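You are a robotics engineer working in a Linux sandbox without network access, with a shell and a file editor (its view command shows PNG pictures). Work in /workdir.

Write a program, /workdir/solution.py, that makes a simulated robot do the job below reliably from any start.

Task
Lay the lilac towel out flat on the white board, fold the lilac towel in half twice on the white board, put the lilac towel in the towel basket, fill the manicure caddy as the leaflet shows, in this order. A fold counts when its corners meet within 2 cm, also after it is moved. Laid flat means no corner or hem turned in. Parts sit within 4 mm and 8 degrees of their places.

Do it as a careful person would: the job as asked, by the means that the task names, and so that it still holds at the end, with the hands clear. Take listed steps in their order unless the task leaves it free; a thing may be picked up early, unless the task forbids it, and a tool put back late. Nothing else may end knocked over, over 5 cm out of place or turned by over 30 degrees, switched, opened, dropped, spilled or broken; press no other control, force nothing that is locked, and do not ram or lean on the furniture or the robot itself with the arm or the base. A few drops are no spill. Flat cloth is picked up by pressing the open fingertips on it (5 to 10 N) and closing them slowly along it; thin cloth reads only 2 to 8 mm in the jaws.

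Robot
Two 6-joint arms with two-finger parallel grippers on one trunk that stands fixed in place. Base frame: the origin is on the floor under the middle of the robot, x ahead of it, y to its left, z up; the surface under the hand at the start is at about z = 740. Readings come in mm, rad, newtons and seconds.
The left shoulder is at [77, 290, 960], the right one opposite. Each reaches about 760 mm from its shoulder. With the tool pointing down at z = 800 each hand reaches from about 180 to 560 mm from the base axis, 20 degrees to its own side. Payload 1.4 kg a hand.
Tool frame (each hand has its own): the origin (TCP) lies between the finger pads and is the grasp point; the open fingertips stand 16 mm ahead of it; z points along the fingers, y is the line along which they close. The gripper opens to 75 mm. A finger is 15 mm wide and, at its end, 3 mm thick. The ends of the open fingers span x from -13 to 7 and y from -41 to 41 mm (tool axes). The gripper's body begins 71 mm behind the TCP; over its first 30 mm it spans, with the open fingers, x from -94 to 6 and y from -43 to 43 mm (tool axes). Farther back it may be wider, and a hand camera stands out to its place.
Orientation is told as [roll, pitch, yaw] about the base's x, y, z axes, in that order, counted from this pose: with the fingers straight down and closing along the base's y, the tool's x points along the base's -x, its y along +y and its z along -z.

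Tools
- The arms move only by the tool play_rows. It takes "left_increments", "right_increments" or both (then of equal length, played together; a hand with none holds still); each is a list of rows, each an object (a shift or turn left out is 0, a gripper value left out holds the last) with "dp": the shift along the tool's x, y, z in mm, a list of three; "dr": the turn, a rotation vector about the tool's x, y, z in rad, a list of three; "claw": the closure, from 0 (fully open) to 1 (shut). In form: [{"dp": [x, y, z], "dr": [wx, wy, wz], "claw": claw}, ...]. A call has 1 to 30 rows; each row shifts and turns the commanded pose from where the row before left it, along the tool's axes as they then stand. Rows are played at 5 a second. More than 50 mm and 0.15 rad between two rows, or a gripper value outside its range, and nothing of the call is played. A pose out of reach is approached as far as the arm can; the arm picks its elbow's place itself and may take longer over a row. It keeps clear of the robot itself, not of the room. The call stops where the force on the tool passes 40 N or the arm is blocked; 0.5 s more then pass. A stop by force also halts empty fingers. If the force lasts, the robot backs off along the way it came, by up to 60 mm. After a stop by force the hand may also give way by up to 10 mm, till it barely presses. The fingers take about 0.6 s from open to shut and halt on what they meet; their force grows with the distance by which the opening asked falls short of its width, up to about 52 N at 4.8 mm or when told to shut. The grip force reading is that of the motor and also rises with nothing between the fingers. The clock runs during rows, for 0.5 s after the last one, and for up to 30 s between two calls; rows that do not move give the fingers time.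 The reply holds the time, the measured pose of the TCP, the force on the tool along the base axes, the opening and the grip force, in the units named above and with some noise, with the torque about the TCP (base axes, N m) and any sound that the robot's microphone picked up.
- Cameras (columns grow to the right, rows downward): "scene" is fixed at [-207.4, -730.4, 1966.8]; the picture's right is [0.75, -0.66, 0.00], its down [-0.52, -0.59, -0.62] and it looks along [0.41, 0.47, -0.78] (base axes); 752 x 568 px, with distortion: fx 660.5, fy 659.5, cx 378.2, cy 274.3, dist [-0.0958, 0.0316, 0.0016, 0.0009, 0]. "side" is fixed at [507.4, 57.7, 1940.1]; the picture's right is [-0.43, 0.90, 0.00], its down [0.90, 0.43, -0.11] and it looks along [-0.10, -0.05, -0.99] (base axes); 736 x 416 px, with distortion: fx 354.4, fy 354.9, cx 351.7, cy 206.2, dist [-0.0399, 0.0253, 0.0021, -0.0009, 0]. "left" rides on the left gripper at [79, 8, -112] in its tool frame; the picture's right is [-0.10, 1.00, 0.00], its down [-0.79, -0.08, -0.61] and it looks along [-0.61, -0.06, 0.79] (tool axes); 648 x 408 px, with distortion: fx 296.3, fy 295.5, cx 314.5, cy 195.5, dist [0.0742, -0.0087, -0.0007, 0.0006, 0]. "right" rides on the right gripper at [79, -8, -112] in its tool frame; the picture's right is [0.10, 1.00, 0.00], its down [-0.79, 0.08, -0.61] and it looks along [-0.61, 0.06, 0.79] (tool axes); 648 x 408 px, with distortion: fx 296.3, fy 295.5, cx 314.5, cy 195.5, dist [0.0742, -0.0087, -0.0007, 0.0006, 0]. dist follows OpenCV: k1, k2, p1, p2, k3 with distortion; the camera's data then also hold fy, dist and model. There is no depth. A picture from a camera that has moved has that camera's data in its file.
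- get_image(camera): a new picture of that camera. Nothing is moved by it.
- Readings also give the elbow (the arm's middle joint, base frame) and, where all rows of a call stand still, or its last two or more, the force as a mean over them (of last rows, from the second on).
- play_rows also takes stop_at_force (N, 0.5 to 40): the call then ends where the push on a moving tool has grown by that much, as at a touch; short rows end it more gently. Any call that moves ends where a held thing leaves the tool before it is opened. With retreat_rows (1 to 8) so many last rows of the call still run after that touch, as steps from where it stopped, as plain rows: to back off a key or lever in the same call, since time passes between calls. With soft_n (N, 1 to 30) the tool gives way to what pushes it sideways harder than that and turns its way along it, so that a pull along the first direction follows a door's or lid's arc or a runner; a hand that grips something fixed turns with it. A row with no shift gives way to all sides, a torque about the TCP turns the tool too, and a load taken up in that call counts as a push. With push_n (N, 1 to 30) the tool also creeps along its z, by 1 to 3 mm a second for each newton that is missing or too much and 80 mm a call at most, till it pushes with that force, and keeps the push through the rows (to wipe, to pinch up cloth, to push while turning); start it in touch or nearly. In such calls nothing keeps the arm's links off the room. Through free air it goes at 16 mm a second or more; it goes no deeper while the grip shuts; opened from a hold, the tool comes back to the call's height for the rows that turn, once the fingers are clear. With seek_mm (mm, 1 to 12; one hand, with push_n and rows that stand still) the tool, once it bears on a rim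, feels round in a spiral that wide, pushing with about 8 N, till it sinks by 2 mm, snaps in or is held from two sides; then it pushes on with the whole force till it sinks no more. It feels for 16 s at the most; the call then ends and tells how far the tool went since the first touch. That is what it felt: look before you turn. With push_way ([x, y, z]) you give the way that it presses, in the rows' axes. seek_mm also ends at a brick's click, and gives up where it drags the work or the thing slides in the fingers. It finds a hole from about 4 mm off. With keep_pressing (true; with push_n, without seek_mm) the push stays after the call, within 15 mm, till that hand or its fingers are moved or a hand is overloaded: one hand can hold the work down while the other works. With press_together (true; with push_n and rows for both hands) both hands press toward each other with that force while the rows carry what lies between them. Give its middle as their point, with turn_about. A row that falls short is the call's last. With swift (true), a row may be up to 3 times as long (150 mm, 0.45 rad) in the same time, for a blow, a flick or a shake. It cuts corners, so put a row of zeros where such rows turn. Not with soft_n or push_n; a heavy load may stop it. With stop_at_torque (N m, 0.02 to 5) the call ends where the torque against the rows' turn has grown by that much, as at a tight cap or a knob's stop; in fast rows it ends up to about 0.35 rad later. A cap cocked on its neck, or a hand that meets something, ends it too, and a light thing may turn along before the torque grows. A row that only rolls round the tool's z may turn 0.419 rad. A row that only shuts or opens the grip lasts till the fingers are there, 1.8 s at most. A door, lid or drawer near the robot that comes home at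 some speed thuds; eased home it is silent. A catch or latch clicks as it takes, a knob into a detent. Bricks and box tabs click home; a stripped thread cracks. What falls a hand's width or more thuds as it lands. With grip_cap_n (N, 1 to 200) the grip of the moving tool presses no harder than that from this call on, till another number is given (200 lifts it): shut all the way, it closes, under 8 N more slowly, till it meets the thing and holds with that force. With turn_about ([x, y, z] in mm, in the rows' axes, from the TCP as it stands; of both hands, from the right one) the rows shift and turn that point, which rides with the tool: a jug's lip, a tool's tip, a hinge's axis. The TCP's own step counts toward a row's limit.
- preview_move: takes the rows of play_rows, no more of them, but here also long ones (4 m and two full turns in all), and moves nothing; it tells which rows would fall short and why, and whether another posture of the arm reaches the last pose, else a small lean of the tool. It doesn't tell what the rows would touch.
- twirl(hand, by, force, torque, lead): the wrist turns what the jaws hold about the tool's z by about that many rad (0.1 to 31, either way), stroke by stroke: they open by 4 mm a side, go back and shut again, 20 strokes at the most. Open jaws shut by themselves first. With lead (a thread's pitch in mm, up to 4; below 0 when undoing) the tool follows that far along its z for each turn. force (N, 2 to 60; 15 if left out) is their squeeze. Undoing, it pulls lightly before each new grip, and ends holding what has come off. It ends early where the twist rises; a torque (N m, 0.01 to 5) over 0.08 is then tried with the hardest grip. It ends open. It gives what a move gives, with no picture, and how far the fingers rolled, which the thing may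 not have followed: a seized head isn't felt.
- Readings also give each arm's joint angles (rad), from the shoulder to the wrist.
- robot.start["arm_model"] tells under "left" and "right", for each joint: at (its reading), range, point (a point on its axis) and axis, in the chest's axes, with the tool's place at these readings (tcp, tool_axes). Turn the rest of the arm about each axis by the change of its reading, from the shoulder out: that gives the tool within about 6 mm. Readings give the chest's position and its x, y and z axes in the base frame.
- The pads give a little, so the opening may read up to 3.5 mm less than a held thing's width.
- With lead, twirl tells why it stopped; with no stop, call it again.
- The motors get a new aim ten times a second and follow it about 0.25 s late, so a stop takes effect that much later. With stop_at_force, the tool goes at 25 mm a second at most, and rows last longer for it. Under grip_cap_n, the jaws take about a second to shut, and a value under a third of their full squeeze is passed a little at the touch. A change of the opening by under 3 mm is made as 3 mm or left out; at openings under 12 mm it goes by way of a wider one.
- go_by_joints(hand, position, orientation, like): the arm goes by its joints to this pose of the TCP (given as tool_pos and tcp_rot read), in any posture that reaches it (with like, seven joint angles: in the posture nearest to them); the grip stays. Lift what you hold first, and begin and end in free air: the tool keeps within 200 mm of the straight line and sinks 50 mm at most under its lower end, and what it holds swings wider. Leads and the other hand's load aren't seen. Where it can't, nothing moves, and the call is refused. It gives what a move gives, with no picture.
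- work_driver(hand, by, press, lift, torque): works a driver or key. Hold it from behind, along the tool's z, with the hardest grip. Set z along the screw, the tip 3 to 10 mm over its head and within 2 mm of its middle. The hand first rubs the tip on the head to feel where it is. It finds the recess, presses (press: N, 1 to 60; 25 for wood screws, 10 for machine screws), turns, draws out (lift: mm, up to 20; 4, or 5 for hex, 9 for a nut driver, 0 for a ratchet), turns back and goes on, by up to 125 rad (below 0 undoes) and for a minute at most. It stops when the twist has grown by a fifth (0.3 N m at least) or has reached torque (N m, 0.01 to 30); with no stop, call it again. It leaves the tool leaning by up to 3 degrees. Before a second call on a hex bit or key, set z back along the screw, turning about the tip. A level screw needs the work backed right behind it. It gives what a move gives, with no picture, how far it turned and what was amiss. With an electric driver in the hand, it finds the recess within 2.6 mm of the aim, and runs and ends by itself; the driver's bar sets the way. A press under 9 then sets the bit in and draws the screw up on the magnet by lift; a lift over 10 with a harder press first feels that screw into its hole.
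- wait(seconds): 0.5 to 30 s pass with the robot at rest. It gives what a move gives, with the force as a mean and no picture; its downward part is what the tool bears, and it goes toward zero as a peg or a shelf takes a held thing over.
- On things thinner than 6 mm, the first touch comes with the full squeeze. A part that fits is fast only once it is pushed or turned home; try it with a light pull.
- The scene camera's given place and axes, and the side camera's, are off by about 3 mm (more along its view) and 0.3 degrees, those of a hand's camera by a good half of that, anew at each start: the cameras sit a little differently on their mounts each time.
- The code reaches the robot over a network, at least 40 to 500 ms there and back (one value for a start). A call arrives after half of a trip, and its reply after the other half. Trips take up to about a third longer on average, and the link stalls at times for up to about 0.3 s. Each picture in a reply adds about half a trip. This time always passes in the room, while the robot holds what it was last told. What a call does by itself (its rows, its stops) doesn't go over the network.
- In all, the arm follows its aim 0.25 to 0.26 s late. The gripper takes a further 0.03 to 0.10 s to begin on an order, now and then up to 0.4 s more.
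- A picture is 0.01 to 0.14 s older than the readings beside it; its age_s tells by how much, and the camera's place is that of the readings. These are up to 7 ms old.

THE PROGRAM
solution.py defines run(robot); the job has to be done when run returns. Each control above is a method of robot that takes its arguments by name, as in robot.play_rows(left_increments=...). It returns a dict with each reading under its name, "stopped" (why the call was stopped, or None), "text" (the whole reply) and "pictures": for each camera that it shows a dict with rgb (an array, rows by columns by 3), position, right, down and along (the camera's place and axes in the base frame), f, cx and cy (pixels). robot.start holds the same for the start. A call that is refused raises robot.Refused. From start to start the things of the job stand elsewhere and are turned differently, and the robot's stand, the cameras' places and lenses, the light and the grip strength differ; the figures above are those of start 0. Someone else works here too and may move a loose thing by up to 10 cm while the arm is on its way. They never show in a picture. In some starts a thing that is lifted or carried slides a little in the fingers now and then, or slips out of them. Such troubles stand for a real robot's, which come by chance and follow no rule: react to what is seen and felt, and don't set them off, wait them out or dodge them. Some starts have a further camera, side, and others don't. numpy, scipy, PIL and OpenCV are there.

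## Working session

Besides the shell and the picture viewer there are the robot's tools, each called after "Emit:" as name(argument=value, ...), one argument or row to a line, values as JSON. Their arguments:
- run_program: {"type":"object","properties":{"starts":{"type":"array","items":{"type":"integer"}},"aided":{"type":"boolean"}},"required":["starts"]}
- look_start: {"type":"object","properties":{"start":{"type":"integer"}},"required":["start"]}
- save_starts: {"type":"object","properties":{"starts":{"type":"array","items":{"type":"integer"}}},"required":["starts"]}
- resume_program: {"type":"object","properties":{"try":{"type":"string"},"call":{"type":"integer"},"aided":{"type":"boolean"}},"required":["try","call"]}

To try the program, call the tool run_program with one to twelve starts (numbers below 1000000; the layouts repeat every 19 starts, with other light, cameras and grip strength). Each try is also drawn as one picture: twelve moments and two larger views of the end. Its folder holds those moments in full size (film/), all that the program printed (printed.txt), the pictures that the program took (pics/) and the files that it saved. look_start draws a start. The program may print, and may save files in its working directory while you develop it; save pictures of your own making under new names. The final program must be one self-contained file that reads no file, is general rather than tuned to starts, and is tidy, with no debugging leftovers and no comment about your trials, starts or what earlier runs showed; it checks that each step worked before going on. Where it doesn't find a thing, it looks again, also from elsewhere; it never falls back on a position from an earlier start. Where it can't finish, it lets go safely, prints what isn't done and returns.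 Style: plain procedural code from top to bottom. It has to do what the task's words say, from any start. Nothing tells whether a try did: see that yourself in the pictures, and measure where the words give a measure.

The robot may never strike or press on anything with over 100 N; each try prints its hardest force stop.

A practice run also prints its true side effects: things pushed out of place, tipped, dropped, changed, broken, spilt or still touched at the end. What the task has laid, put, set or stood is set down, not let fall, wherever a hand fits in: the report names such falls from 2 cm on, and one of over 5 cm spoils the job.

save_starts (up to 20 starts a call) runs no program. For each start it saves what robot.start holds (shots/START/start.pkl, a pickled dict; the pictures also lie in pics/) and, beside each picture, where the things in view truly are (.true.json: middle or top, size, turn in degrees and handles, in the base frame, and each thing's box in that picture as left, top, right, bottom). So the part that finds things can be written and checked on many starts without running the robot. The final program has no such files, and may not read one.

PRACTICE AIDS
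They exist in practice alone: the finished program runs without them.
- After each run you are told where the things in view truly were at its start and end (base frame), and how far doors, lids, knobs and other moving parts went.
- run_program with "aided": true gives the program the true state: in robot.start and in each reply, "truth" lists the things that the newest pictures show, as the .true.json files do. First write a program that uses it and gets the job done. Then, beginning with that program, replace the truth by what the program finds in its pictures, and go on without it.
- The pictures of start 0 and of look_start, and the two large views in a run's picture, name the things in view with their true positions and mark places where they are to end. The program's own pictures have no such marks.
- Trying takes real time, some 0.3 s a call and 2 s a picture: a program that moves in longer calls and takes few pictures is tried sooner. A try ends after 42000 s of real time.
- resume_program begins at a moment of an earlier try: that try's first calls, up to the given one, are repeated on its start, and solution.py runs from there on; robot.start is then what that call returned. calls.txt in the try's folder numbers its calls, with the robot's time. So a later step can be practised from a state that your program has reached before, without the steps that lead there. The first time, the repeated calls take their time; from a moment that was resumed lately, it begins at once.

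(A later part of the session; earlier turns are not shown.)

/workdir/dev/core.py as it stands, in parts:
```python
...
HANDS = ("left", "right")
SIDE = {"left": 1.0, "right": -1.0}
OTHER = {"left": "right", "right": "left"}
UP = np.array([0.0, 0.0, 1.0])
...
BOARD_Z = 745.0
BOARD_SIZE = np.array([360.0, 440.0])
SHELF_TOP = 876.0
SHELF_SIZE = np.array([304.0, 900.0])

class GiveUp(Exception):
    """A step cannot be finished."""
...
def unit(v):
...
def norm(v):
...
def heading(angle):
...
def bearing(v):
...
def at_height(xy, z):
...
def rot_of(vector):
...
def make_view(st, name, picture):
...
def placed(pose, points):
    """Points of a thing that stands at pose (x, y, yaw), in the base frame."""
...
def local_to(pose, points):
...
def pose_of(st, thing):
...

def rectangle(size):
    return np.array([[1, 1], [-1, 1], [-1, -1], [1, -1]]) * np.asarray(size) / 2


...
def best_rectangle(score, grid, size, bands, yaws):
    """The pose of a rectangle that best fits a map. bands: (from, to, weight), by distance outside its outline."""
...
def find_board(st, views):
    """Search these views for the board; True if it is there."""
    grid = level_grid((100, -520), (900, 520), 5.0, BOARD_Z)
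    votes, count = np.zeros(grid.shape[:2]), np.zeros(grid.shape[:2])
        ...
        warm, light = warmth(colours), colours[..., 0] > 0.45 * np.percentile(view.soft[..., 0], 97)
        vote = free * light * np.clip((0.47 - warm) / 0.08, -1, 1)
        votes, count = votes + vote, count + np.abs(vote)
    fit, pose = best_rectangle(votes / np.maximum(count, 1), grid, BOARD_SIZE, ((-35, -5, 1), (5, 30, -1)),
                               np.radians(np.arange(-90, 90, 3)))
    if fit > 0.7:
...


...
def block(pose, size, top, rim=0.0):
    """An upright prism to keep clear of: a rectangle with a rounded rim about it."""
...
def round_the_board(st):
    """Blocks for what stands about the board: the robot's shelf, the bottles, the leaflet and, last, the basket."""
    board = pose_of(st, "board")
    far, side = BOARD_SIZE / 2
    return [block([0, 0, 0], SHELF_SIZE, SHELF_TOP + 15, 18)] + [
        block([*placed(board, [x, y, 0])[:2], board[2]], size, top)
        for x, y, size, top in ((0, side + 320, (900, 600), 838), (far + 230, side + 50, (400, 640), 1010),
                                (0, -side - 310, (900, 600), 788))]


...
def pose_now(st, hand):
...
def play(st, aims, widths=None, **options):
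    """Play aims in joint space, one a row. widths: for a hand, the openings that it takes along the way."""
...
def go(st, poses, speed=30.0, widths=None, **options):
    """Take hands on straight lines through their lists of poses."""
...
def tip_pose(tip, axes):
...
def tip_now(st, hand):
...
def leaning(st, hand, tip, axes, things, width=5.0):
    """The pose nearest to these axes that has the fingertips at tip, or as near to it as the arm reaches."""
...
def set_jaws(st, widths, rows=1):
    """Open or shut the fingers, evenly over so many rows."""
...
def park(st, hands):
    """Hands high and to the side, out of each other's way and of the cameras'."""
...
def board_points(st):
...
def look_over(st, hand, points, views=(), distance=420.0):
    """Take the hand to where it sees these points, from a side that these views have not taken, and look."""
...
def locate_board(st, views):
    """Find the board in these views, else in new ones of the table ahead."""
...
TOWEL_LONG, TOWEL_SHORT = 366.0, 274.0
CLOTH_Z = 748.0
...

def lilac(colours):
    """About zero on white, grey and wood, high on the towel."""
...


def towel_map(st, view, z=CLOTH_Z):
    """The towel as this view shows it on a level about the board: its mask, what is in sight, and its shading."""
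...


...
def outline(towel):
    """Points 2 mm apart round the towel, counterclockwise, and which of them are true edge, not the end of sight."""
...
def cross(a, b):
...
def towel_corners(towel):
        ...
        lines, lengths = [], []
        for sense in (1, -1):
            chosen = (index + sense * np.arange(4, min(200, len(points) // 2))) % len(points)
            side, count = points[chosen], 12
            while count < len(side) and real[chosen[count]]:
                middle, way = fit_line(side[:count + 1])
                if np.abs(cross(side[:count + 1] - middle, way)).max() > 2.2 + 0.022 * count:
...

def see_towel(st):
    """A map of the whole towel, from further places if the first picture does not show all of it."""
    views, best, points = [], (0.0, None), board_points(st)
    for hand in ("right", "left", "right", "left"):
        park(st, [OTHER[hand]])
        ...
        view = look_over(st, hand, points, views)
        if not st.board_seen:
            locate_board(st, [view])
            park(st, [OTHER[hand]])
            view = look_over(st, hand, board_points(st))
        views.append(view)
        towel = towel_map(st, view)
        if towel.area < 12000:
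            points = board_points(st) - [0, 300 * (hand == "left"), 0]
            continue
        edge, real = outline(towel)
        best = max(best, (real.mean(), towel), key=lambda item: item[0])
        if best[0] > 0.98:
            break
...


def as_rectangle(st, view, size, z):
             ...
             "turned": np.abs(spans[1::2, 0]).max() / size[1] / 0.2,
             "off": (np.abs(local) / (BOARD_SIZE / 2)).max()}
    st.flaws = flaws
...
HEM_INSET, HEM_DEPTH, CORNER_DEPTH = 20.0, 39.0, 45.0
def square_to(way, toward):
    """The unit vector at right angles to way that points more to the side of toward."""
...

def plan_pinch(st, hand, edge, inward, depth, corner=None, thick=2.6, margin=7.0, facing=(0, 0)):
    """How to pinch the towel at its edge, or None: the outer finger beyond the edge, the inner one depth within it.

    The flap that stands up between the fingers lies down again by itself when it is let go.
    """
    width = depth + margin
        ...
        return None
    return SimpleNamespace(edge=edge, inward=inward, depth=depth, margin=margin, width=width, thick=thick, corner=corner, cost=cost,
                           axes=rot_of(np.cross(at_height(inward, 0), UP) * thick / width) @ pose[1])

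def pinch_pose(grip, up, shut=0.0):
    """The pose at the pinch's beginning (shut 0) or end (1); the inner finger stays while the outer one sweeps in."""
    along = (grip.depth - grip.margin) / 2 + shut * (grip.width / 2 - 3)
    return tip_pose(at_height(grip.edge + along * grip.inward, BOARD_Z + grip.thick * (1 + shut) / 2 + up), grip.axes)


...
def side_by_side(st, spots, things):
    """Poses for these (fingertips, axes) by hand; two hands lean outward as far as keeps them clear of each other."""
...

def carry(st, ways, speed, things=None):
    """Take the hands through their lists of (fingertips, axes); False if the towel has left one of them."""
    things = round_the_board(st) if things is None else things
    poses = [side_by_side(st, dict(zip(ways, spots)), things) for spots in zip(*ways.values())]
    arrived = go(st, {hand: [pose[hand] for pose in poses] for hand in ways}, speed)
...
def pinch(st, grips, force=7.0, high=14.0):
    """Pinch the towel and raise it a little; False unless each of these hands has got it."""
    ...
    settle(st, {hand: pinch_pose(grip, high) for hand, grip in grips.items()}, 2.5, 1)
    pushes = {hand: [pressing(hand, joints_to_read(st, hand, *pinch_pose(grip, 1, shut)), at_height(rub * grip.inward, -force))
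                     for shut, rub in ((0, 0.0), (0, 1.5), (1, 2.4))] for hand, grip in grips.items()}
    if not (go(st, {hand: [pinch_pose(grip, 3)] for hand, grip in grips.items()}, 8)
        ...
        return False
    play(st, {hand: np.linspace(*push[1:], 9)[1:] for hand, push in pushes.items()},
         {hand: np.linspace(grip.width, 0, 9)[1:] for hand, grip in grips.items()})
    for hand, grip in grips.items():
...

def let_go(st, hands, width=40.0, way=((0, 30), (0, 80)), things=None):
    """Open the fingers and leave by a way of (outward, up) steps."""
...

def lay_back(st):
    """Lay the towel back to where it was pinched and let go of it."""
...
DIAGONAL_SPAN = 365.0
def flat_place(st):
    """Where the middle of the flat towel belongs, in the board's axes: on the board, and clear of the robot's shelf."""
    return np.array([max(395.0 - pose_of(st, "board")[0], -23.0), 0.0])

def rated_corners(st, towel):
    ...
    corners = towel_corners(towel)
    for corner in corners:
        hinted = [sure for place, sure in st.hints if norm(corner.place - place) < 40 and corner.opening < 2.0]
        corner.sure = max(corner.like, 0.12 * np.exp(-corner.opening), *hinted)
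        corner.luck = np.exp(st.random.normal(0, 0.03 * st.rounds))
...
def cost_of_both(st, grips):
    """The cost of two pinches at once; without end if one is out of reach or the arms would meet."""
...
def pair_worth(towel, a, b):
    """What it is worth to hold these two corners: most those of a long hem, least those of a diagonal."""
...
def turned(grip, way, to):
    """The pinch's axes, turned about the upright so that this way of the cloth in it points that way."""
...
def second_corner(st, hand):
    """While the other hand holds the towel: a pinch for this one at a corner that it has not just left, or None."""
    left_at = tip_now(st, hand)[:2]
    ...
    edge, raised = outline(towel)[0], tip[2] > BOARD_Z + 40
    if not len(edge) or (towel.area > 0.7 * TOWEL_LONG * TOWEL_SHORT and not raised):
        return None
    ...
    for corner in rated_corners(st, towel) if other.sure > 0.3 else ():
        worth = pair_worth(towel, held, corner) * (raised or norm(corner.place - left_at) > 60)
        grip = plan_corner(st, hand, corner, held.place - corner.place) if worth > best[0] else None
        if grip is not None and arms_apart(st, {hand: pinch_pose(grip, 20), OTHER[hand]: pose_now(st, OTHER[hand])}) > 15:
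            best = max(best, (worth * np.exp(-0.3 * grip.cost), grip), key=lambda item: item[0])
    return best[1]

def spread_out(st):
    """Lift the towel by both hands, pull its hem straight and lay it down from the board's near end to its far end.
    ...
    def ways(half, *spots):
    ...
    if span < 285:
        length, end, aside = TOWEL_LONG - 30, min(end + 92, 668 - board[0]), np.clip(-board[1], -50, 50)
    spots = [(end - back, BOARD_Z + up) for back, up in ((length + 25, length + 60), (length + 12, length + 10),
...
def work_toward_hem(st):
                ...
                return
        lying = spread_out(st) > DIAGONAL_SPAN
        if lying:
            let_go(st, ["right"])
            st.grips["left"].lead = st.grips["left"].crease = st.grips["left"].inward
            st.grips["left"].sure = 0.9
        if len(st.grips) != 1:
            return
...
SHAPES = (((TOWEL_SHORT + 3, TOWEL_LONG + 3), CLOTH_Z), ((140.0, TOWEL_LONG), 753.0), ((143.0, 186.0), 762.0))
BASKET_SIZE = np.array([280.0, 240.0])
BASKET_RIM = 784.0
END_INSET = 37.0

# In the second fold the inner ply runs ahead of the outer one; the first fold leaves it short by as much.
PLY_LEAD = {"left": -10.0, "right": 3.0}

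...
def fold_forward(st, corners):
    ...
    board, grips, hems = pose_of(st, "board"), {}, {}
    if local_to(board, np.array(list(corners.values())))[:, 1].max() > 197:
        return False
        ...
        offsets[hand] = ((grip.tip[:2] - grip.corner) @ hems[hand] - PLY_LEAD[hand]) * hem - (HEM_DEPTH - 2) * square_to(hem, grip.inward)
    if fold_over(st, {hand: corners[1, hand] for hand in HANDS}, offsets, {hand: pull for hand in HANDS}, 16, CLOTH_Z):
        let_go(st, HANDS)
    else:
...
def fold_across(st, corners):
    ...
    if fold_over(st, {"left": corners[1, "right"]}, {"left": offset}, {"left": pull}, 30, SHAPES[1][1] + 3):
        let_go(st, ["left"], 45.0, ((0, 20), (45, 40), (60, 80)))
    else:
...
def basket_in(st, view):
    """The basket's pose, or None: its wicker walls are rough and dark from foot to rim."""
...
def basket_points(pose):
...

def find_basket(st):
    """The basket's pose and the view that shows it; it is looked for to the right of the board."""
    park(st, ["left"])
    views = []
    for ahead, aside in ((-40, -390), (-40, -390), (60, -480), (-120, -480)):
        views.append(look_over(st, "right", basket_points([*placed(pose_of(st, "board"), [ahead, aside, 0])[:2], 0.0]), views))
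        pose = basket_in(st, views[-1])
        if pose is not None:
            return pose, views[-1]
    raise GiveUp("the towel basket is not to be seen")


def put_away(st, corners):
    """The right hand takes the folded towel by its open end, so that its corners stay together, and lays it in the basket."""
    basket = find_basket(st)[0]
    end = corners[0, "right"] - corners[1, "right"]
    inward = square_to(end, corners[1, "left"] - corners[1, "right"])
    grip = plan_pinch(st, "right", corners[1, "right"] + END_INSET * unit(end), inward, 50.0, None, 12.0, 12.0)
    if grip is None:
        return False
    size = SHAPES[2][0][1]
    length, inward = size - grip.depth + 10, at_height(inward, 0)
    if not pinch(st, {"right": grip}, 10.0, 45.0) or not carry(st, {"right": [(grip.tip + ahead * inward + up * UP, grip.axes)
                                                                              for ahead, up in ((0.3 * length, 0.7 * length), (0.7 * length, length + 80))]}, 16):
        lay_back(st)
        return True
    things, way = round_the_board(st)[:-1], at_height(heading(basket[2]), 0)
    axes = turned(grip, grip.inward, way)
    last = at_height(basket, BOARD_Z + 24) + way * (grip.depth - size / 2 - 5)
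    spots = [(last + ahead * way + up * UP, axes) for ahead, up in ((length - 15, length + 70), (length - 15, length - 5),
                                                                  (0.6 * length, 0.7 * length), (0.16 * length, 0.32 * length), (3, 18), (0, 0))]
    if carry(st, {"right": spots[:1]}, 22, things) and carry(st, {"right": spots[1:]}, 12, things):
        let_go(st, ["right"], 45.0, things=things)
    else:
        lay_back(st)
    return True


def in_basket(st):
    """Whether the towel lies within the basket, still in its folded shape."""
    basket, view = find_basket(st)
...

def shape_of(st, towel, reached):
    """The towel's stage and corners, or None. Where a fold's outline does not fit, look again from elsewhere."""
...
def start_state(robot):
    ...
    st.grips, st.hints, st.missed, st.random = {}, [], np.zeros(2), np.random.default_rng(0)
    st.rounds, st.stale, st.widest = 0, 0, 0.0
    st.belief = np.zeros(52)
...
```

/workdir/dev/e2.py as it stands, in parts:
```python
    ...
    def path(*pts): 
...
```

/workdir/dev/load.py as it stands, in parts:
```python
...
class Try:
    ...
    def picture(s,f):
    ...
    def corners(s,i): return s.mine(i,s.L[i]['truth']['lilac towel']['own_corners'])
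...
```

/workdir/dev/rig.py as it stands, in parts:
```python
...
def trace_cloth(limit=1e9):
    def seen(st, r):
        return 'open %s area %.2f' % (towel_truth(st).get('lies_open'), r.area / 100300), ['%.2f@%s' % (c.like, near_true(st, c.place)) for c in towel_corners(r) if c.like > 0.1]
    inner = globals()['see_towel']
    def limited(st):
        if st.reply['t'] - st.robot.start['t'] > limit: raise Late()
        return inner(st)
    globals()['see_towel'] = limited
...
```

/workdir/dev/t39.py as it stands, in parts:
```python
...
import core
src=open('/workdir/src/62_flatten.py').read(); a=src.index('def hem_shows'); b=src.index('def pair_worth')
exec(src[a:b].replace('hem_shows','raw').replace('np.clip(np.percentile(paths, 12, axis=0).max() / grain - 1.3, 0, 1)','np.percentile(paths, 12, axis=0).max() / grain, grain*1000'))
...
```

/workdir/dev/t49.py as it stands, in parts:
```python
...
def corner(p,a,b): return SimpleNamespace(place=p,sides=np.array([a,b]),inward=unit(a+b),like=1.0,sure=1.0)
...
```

View /workdir/v/m1.png

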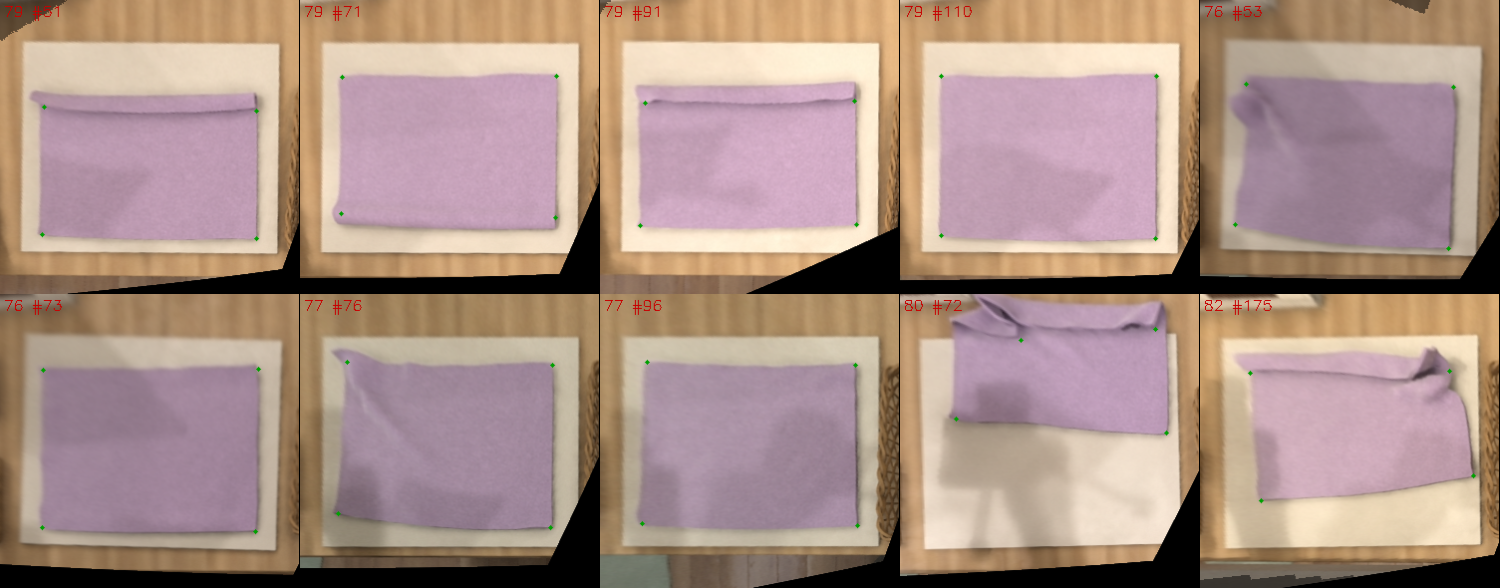

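```bash
cd /workdir; cp -r src /tmp/src_015; cat > /tmp/p2.py <<'E'
def sub(f, a, b):
    s = open(f).read(); assert s.count(a) == 1, (f, a, s.count(a)); open(f, 'w').write(s.replace(a, b))
P, F, L, C, O, M, R = ['src/%s.py' % n for n in ('60_pinch', '64_fold', '62_flatten', '30_cam', '50_outline', '40_move', '90_run')]
# pinch
sub(P, "thick=2.6, margin=7.0, facing=(0, 0)):", "thick=2.6, margin=7.0, facing=(0, 0), rock=1.0):")
sub(P, """    The flap that stands up between the fingers lies down again by itself when it is let go.
""", """    The hand leans so that both fingers bear; while they shut, the lean grows up to rock times, to keep the outer one down.
""")
sub(P, "corner=corner, cost=cost,\n                           axes=", "corner=corner, cost=cost,\n                           rock=rock, axes=")
sub(P, """    along = (grip.depth - grip.margin) / 2 + shut * (grip.width / 2 - 3)
    return tip_pose(at_height(grip.edge + along * grip.inward, BOARD_Z + grip.thick * (1 + shut) / 2 + up), grip.axes)
""", """    along, rock = (grip.depth - grip.margin) / 2 + shut * (grip.width / 2 - 3), 1 / max(1 - shut, 1 / grip.rock)
    axes = rot_of(np.cross(at_height(grip.inward, 0), UP) * (rock - 1) * grip.thick / grip.width) @ grip.axes
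    return tip_pose(at_height(grip.edge + along * grip.inward, BOARD_Z + grip.thick * (1 - rock * (1 - shut) / 2) + up), axes)
""")
sub(P, """at_height(rub * grip.inward, -force))
                     for shut, rub in ((0, 0.0), (0, 1.5), (1, 2.4))] for hand, grip in grips.items()}""",
"""at_height(1.5 * shut ** 0.3 * grip.inward, -force))
                     for shut in np.linspace(0, 1, 9)] for hand, grip in grips.items()}""")
sub(P, """    play(st, {hand: np.linspace(*push[1:], 9)[1:] for hand, push in pushes.items()},
         {hand: np.linspace(grip.width, 0, 9)[1:] for hand, grip in grips.items()})""",
"""    play(st, {hand: push[1:] for hand, push in pushes.items()}, {hand: np.linspace(grip.width, 0, 9)[1:] for hand, grip in grips.items()})""")
s = open(P).read(); a, b = s.index("def let_go("), s.index("def lay_back(")
open(P, 'w').write(s[:a] + '''def let_go(st, hands, width=40.0, way=(0, 0), steps=((0, 30), (0, 80))):
    """Open the fingers and leave in steps of (along this way, up)."""
    set_jaws(st, {hand: width for hand in hands}, 3)
    st.grips = {hand: grip for hand, grip in st.grips.items() if hand not in hands}
    go(st, {hand: [leaning(st, hand, tip_now(st, hand) + at_height(along * np.asarray(way), up), pose_now(st, hand)[1], round_the_board(st), width)
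                   for along, up in steps] for hand in hands}, 14)


def brush_out(st, way):
    """Let go of a hem and brush over it, so that it unrolls."""
    let_go(st, HANDS, 40.0, way, ((18, 3), (38, 7), (42, 70)))


''' + s[b:])
sub(P, '''def carry(st, ways, speed, things=None):
    """Take the hands through their lists of (fingertips, axes); False if the towel has left one of them."""
    things = round_the_board(st) if things is None else things
    poses = [side_by_side(st, dict(zip(ways, spots)), things) for spots in zip(*ways.values())]''',
'''def carry(st, ways, speed):
    """Take the hands through their lists of (fingertips, axes); False if the towel has left one of them."""
    poses = [side_by_side(st, dict(zip(ways, spots)), round_the_board(st)) for spots in zip(*ways.values())]''')
# blocks
sub(M, '''    """Blocks for what stands about the board: the robot's shelf, the bottles, the leaflet and, last, the basket."""
    board = pose_of(st, "board")
    far, side = BOARD_SIZE / 2
    return [block([0, 0, 0], SHELF_SIZE, SHELF_TOP + 15, 18)] + [
        block([*placed(board, [x, y, 0])[:2], board[2]], size, top)
        for x, y, size, top in ((0, side + 320, (900, 600), 838), (far + 230, side + 50, (400, 640), 1010),
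                                (0, -side - 310, (900, 600), 788))]
''', '''    """Blocks for what stands about the board: the robot's shelf, the bottles, the leaflet and the basket or, once seen, its walls."""
    board, (far, side) = pose_of(st, "board"), BOARD_SIZE / 2
    parts = [(board, (0, side + 320), (900, 600), 838), (board, (far + 230, side + 50), (400, 640), 1010)]
    if st.basket is None:
        parts.append((board, (0, -side - 310), (900, 600), BASKET_RIM + 4))
    else:
        parts += [(st.basket, way * (BASKET_SIZE / 2 - 8), np.where(way, 20, BASKET_SIZE), BASKET_RIM + 4) for way in np.r_[np.eye(2), -np.eye(2)]]
    return [block([0, 0, 0], SHELF_SIZE, SHELF_TOP + 15, 18)] + [block([*placed(pose, [*place, 0])[:2], pose[2]], size, top)
                                                                 for pose, place, size, top in parts]
''')
sub('src/10_head.py', "SHELF_TOP = 876.0\n", "BASKET_SIZE = np.array([280.0, 240.0])\nBASKET_RIM = 784.0\nSHELF_TOP = 876.0\n")
sub(F, "BASKET_SIZE = np.array([280.0, 240.0])\nBASKET_RIM = 784.0\nEND_INSET = 37.0\n", "")
sub(R, "st.rounds, st.stale, st.widest = 0, 0, 0.0", "st.rounds, st.stale, st.widest, st.basket = 0, 0, 0.0, None")
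# folds
sub(F, 'PLY_LEAD = {"left": -10.0, "right": 3.0}', 'PLY_LEAD = {"left": -11.0, "right": 4.0}')
sub(F, '''np.array(list(corners.values())))[:, 1].max() > 197:''', '''(corners[0, "left"] + corners[1, "left"]) / 2)[1] > 197:''')
sub(F, """16, CLOTH_Z):
        let_go(st, HANDS)""", """17, CLOTH_Z + 3):
        brush_out(st, grips["left"].inward)""")
sub(F, """45.0, ((0, 20), (45, 40), (60, 80)))""", """45.0, -hem, ((0, 20), (45, 40), (60, 80)))""")
s = open(F).read(); a, b = s.index("def find_basket("), s.index("def shape_of(")
open(F, 'w').write(s[:a] + '''def find_basket(st):
    """Look for the basket to the right of the board; gives the view that shows it."""
    park(st, ["left"])
    views, st.basket = [], None
    for ahead, aside in ((-40, -390), (-40, -390), (60, -480), (-120, -480)):
        views.append(look_over(st, "right", basket_points([*placed(pose_of(st, "board"), [ahead, aside, 0])[:2], 0.0]), views))
        st.basket = basket_in(st, views[-1])
        if st.basket is not None:
            return views[-1]
    raise GiveUp("the towel basket is not to be seen")


def put_away(st, corners):
    """The right hand takes the folded towel by its open end, so that its corners stay together, and lays it in the basket."""
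    find_basket(st)
    end = corners[0, "right"] - corners[1, "right"]
    inward = square_to(end, corners[1, "left"] - corners[1, "right"])
    grip = plan_pinch(st, "right", corners[1, "right"] + 45 * unit(end), inward, 45.0, None, 11.0, 9.0, rock=2.0)
    if grip is None:
        return False
    move_folded(st, grip, SHAPES[2][0][1], st.basket, 0.0)
    return True


def move_folded(st, grip, size, pose, drag):
    length, inward = size - grip.depth + 10, at_height(grip.inward, 0)
    if not pinch(st, {"right": grip}, 10.0, 45.0) or not carry(st, {"right": [(grip.tip + ahead * inward + up * UP, grip.axes)
                                                                              for ahead, up in ((0.3 * length, 0.7 * length), (0.7 * length, length + 80))]}, 16):
        lay_back(st)
        return
    way = at_height(heading(pose[2]), 0)
    axes = turned(grip, grip.inward, way)
    last = at_height(pose, BOARD_Z + 24) + way * (grip.depth - size / 2 - 5)
    spots = [(last + ahead * way + up * UP, axes) for ahead, up in ((length + drag, length + 70), (length + drag, length - 5),
                                                                  (0.65 * length + 0.6 * drag, 0.7 * length), (0.2 * length, 0.3 * length), (4, 14), (0, 0))]
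    if carry(st, {"right": spots[:1]}, 22) and carry(st, {"right": spots[1:]}, 12):
        let_go(st, ["right"], 45.0, -way[:2], ((20, 6), (26, 30), (26, 80)))
    else:
        lay_back(st)


def in_basket(st):
    """Whether the towel lies within the basket, still in its folded shape."""
    edge = outline(towel_map(st, find_basket(st), SHAPES[2][1]))[0]
    if len(edge) < 80:
        return False
    size = np.sort(cv2.minAreaRect(edge.astype(np.float32))[1])
    st.flaws = size, np.abs(local_to(st.basket, edge)).max(0)
    return (np.abs(local_to(st.basket, edge)) < BASKET_SIZE / 2 - 4).all() and (np.abs(size - SHAPES[2][0]) < 22).all()


''' + s[b:])
# flatten
sub(L, "np.array([max(395.0 - pose_of(st, \"board\")[0], -23.0), 0.0])", "np.array([np.clip(395.0 - pose_of(st, \"board\")[0], -23.0, 33.0), 0.0])")
sub(L, """    for corner in corners:
        hinted""", """    for corner in corners:
        corner.like = max(corner.like, 0.4 * (towel.area > 0.92 * TOWEL_LONG * TOWEL_SHORT and abs(corner.opening - np.pi / 2) < 0.3))
        hinted""")
sub(L, """    for sense in (1, -1):
        grips = {hand: plan_pinch(st, hand, box.mean(0) + SIDE[hand] * (sense * 130 * along + TOWEL_SHORT / 2 * left),
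                                  -SIDE[hand] * left, HEM_DEPTH) for hand in HANDS}
        angle = pose_of(st, "board")[2] + sense * np.pi / 2 - bearing(along)
        best = min(best, (cost_of_both(st, grips) + abs(angle), (grips, angle)), key=lambda item: item[0])""",
"""    for offset in (130, -130, 90, -90):
        grips = {hand: plan_pinch(st, hand, box.mean(0) + SIDE[hand] * (offset * along + TOWEL_SHORT / 2 * left),
                                  -SIDE[hand] * left, HEM_DEPTH) for hand in HANDS}
        angle = pose_of(st, "board")[2] + np.sign(offset) * np.pi / 2 - bearing(along)
        best = min(best, (cost_of_both(st, grips) + abs(angle) - abs(offset) / 30, (grips, angle)), key=lambda item: item[0])""")
sub(L, """a pinch for this one at a corner that it has not just left, or None.""", """a pinch for this one at another corner than it has just left, or None.""")
sub(L, """    if not len(edge) or (towel.area > 0.7 * TOWEL_LONG * TOWEL_SHORT and not raised):""", """    if not len(edge):""")
sub(L, """        worth = pair_worth(towel, held, corner) * (raised or norm(corner.place - left_at) > 60)
""", """        worth = pair_worth(towel, held, corner)
""")
sub(L, """            best = max(best, (worth * np.exp(-0.3 * grip.cost), grip), key=lambda item: item[0])
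    return best[1]""", """            best = max(best, (worth * np.exp(-0.3 * grip.cost), grip if raised or norm(corner.place - left_at) > 70 else None), key=lambda item: item[0])
    return best[1]""")
sub(L, "min(end + 92, 668 - board[0]), np.clip(-board[1], -50, 50)", "min(end + 92, 668 - board[0], 195), np.clip(-board[1], -50, 30)")
sub(L, """        lying = spread_out(st) > DIAGONAL_SPAN
        if lying:
            let_go(st, ["right"])
            st.grips["left"].lead = st.grips["left"].crease = st.grips["left"].inward
            st.grips["left"].sure = 0.9
""", """        span = spread_out(st)
        lying = span > DIAGONAL_SPAN
        if lying:
            let_go(st, ["right"])
            st.grips["left"].lead = st.grips["left"].crease = st.grips["left"].inward
            st.grips["left"].sure = 0.9
        elif span > 0:
            brush_out(st, heading(pose_of(st, "board")[2]))
""")
# board
sub(C, """        vote = free * light * np.clip((0.47 - warm) / 0.08, -1, 1)
""", """        vote = free * light * np.clip((0.47 - warm) / 0.08, -1, 1) * np.where(lilac(colours) > 0.16, 0.02, 1)
""")
sub(C, """    fit, pose = best_rectangle(votes / np.maximum(count, 1), grid, BOARD_SIZE, ((-35, -5, 1), (5, 30, -1)),
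                               np.radians(np.arange(-90, 90, 3)))""", """    fit, pose = best_rectangle(votes / np.maximum(count, 1), grid, BOARD_SIZE, ((-35, -5, 1), (5, 30, -1)), np.radians(np.arange(-42, 43, 3)))""")
s = open(O).read(); a, b = s.index("def lilac("), s.index("def towel_map(")
lil = s[a:b]; open(O, 'w').write(s[:a] + s[b:])
sub(C, "def rectangle(size):", lil + "def rectangle(size):")
sub(O, """    views, best, points = [], (0.0, None), board_points(st)
""", """    views, best, points, misses = [], (0.0, None), board_points(st), 0
""")
sub(O, """        if not st.board_seen:
            locate_board(st, [view])
            park(st, [OTHER[hand]])
            view = look_over(st, hand, board_points(st))
        views.append(view)
""", """        views.append(view)
        misses = (misses + 1) * (not st.board_seen)
        if misses == 2:
            locate_board(st, views)
            return see_towel(st, tries - 1)
        if misses and best[1] is None:
            continue
""")
sub(O, "def see_towel(st):", "def see_towel(st, tries=3):")
sub(O, """    for hand in ("right", "left", "right", "left"):""", """    for hand in ("right", "left", "right", "left") if tries else ():""")
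sub(O, """"off": (np.abs(local) / (BOARD_SIZE / 2)).max()}""", """"off": (np.abs(local) / (BOARD_SIZE / 2 + 8)).max()}""")
E
python3 /tmp/p2.py; sed -i 's/    def limited(st):/    def limited(st, *a):/; s/        return inner(st)$/        return inner(st, *a)/; s/def seen(st, r):/def seen(st, r, *a):/; s/r1(r\[0\]\[:2\] - mine(st, st.robot.known\[.towel basket.\]/r1(st.basket[:2] - mine(st, st.robot.known["towel basket"]/' dev/rig.py; grep -n "find_basket\|limited" dev/rig.py; python3 dev/build.py; cd dev; cat > t52.py <<'E'
from load import *
# board search on start pictures of all saved runs
import core
for d in sorted(glob.glob('/workdir/runs/01[45]_start*')):
    T=Try(d); st=T.st; tb=T.L[0]['truth']['white board']; s=''
    for names in (('scene','left','right','side'),('scene','left','right')):
        views=[make_view(st,c,T.picture('%s/pics/000_%s.png'%(d,c))) for c in names if os.path.exists('%s/pics/000_%s.png'%(d,c))]
        fits=[]; br=core.best_rectangle
        def spy(*a): r=br(*a); fits.append(r[0]); return r
        core.best_rectangle=spy; ok=find_board(st,views); core.best_rectangle=br; B=pose_of(st,'board')
        s+=' | %d fit %.2f %s %.0f'%(len(views),fits[0],np.round(B[:2]-tb['centre'][:2]),np.degrees(B[2])-90-tb['yaw'])
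    print(T.k,s)
E
python3 t52.py
```

```text
172:    def limited(st, *a):
175:    globals()['see_towel'] = limited
187:    trace('find_basket', lambda st, r: ('fit %.2f' % st.flaws, r1(st.basket[:2] - mine(st, st.robot.known["towel basket"]['centre'])[:2])))
57  | 4 fit 1.76 [ 0. -2.] -2 | 3 fit 1.49 [-5. -2.] -2
58  | 4 fit 1.76 [ 5. -3.] 3 | 3 fit 1.66 [ 5. -3.] 3
60  | 4 fit 1.79 [-1.  4.] 0 | 3 fit 1.82 [-6.  9.] 0
61  | 4 fit 1.12 [8. 0.] -4 | 3 fit 1.10 [ 8. -5.] -4
62  | 4 fit 1.81 [-1.  6.] -1 | 3 fit 1.76 [4. 1.] -1
63  | 4 fit 1.44 [2. 1.] -1 | 3 fit 1.28 [7. 1.] -1
65  | 4 fit 1.67 [ 0. -5.] 3 | 3 fit 1.47 [  0. -10.] 0
67  | 4 fit 1.63 [ 4. -1.] -1 | 3 fit 1.44 [ 4. -1.] -1
69  | 4 fit 1.60 [-1. -1.] 1 | 3 fit 1.57 [-1.  9.] -2
72  | 4 fit 1.78 [-2. -2.] -3 | 3 fit 1.66 [-2. -7.] -3
73  | 4 fit 1.77 [ 0. -2.] -1 | 3 fit 1.35 [ 0. -2.] 2
74  | 4 fit 1.58 [-1. -2.] 1 | 3 fit 1.19 [ 4. -2.] 1
76  | 4 fit 1.56 [-5.  3.] -2 | 3 fit 1.40 [-5.  3.] -2
77  | 4 fit 1.53 [ 5. -3.] 0 | 3 fit 1.68 [ 0. -3.] 0
79  | 4 fit 1.84 [-1. -1.] 0 | 3 fit 1.82 [-6. -1.] 0
80  | 4 fit 1.54 [3. 5.] 2 | 3 fit 1.27 [8. 5.] 2
82  | 4 fit 1.31 [ 2. -3.] -1 | 3 fit 0.91 [-3.  2.] -4
83  | 4 fit 1.63 [5. 6.] 0 | 3 fit 1.36 [10. 11.] 0
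84  | 4 fit 1.79 [ 0. -5.] 0 | 3 fit 1.83 [ 0. -5.] 0
85  | 4 fit 1.68 [-4. -1.] 1 | 3 fit 1.63 [-4. -1.] 1
86  | 4 fit 1.84 [-1.  4.] 2 | 3 fit 1.86 [-6. -1.] 2
91  | 4 fit 1.62 [3. 3.] -3 | 3 fit 1.31 [3. 3.] -3
93  | 4 fit 1.87 [-1. -2.] 1 | 3 fit 1.88 [-6. -2.] 1
94  | 4 fit 1.71 [0. 1.] -2 | 3 fit 1.66 [ 0. -4.] -2
```

```bash
cd /workdir; ls; wc -l src/*; ls dev | tr '\n' ' '
```

```text
__pycache__
dev
pics
runs
shots
solution.py
src
start0
v
    30 src/10_head.py
   110 src/20_kin.py
   303 src/30_cam.py
   311 src/40_move.py
   153 src/50_outline.py
   128 src/60_pinch.py
   256 src/62_flatten.py
   202 src/64_fold.py
   224 src/70_caddy.py
   297 src/80_fill.py
    46 src/90_run.py
  2060 total
__pycache__ build.py cam.py core.py drag.py e1.py e2.py e3.py e4.py e5.py e6.py e7.py e8.py exp.py fake.py kin.py load.py mk.sh mont.py rig.py show.sh states.py summ.py t1.py t10.py t11.py t12.py t13.py t14.py t15.py t16.py t17.py t18.py t19.py t2.py t20.py t21.py t22.py t23.py t24.py t25.py t26.py t27.py t28.py t29.py t3.py t30.py t31.py t32.py t33.py t34.py t35.py t36.py t37.py t38.py t39.py t4.py t40.py t41.py t42.py t43.py t44.py t45.py t46.py t47.py t48.py t49.py t5.py t50.py t51.py t52.py t6.py t7.py t8.py t9.py 
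```

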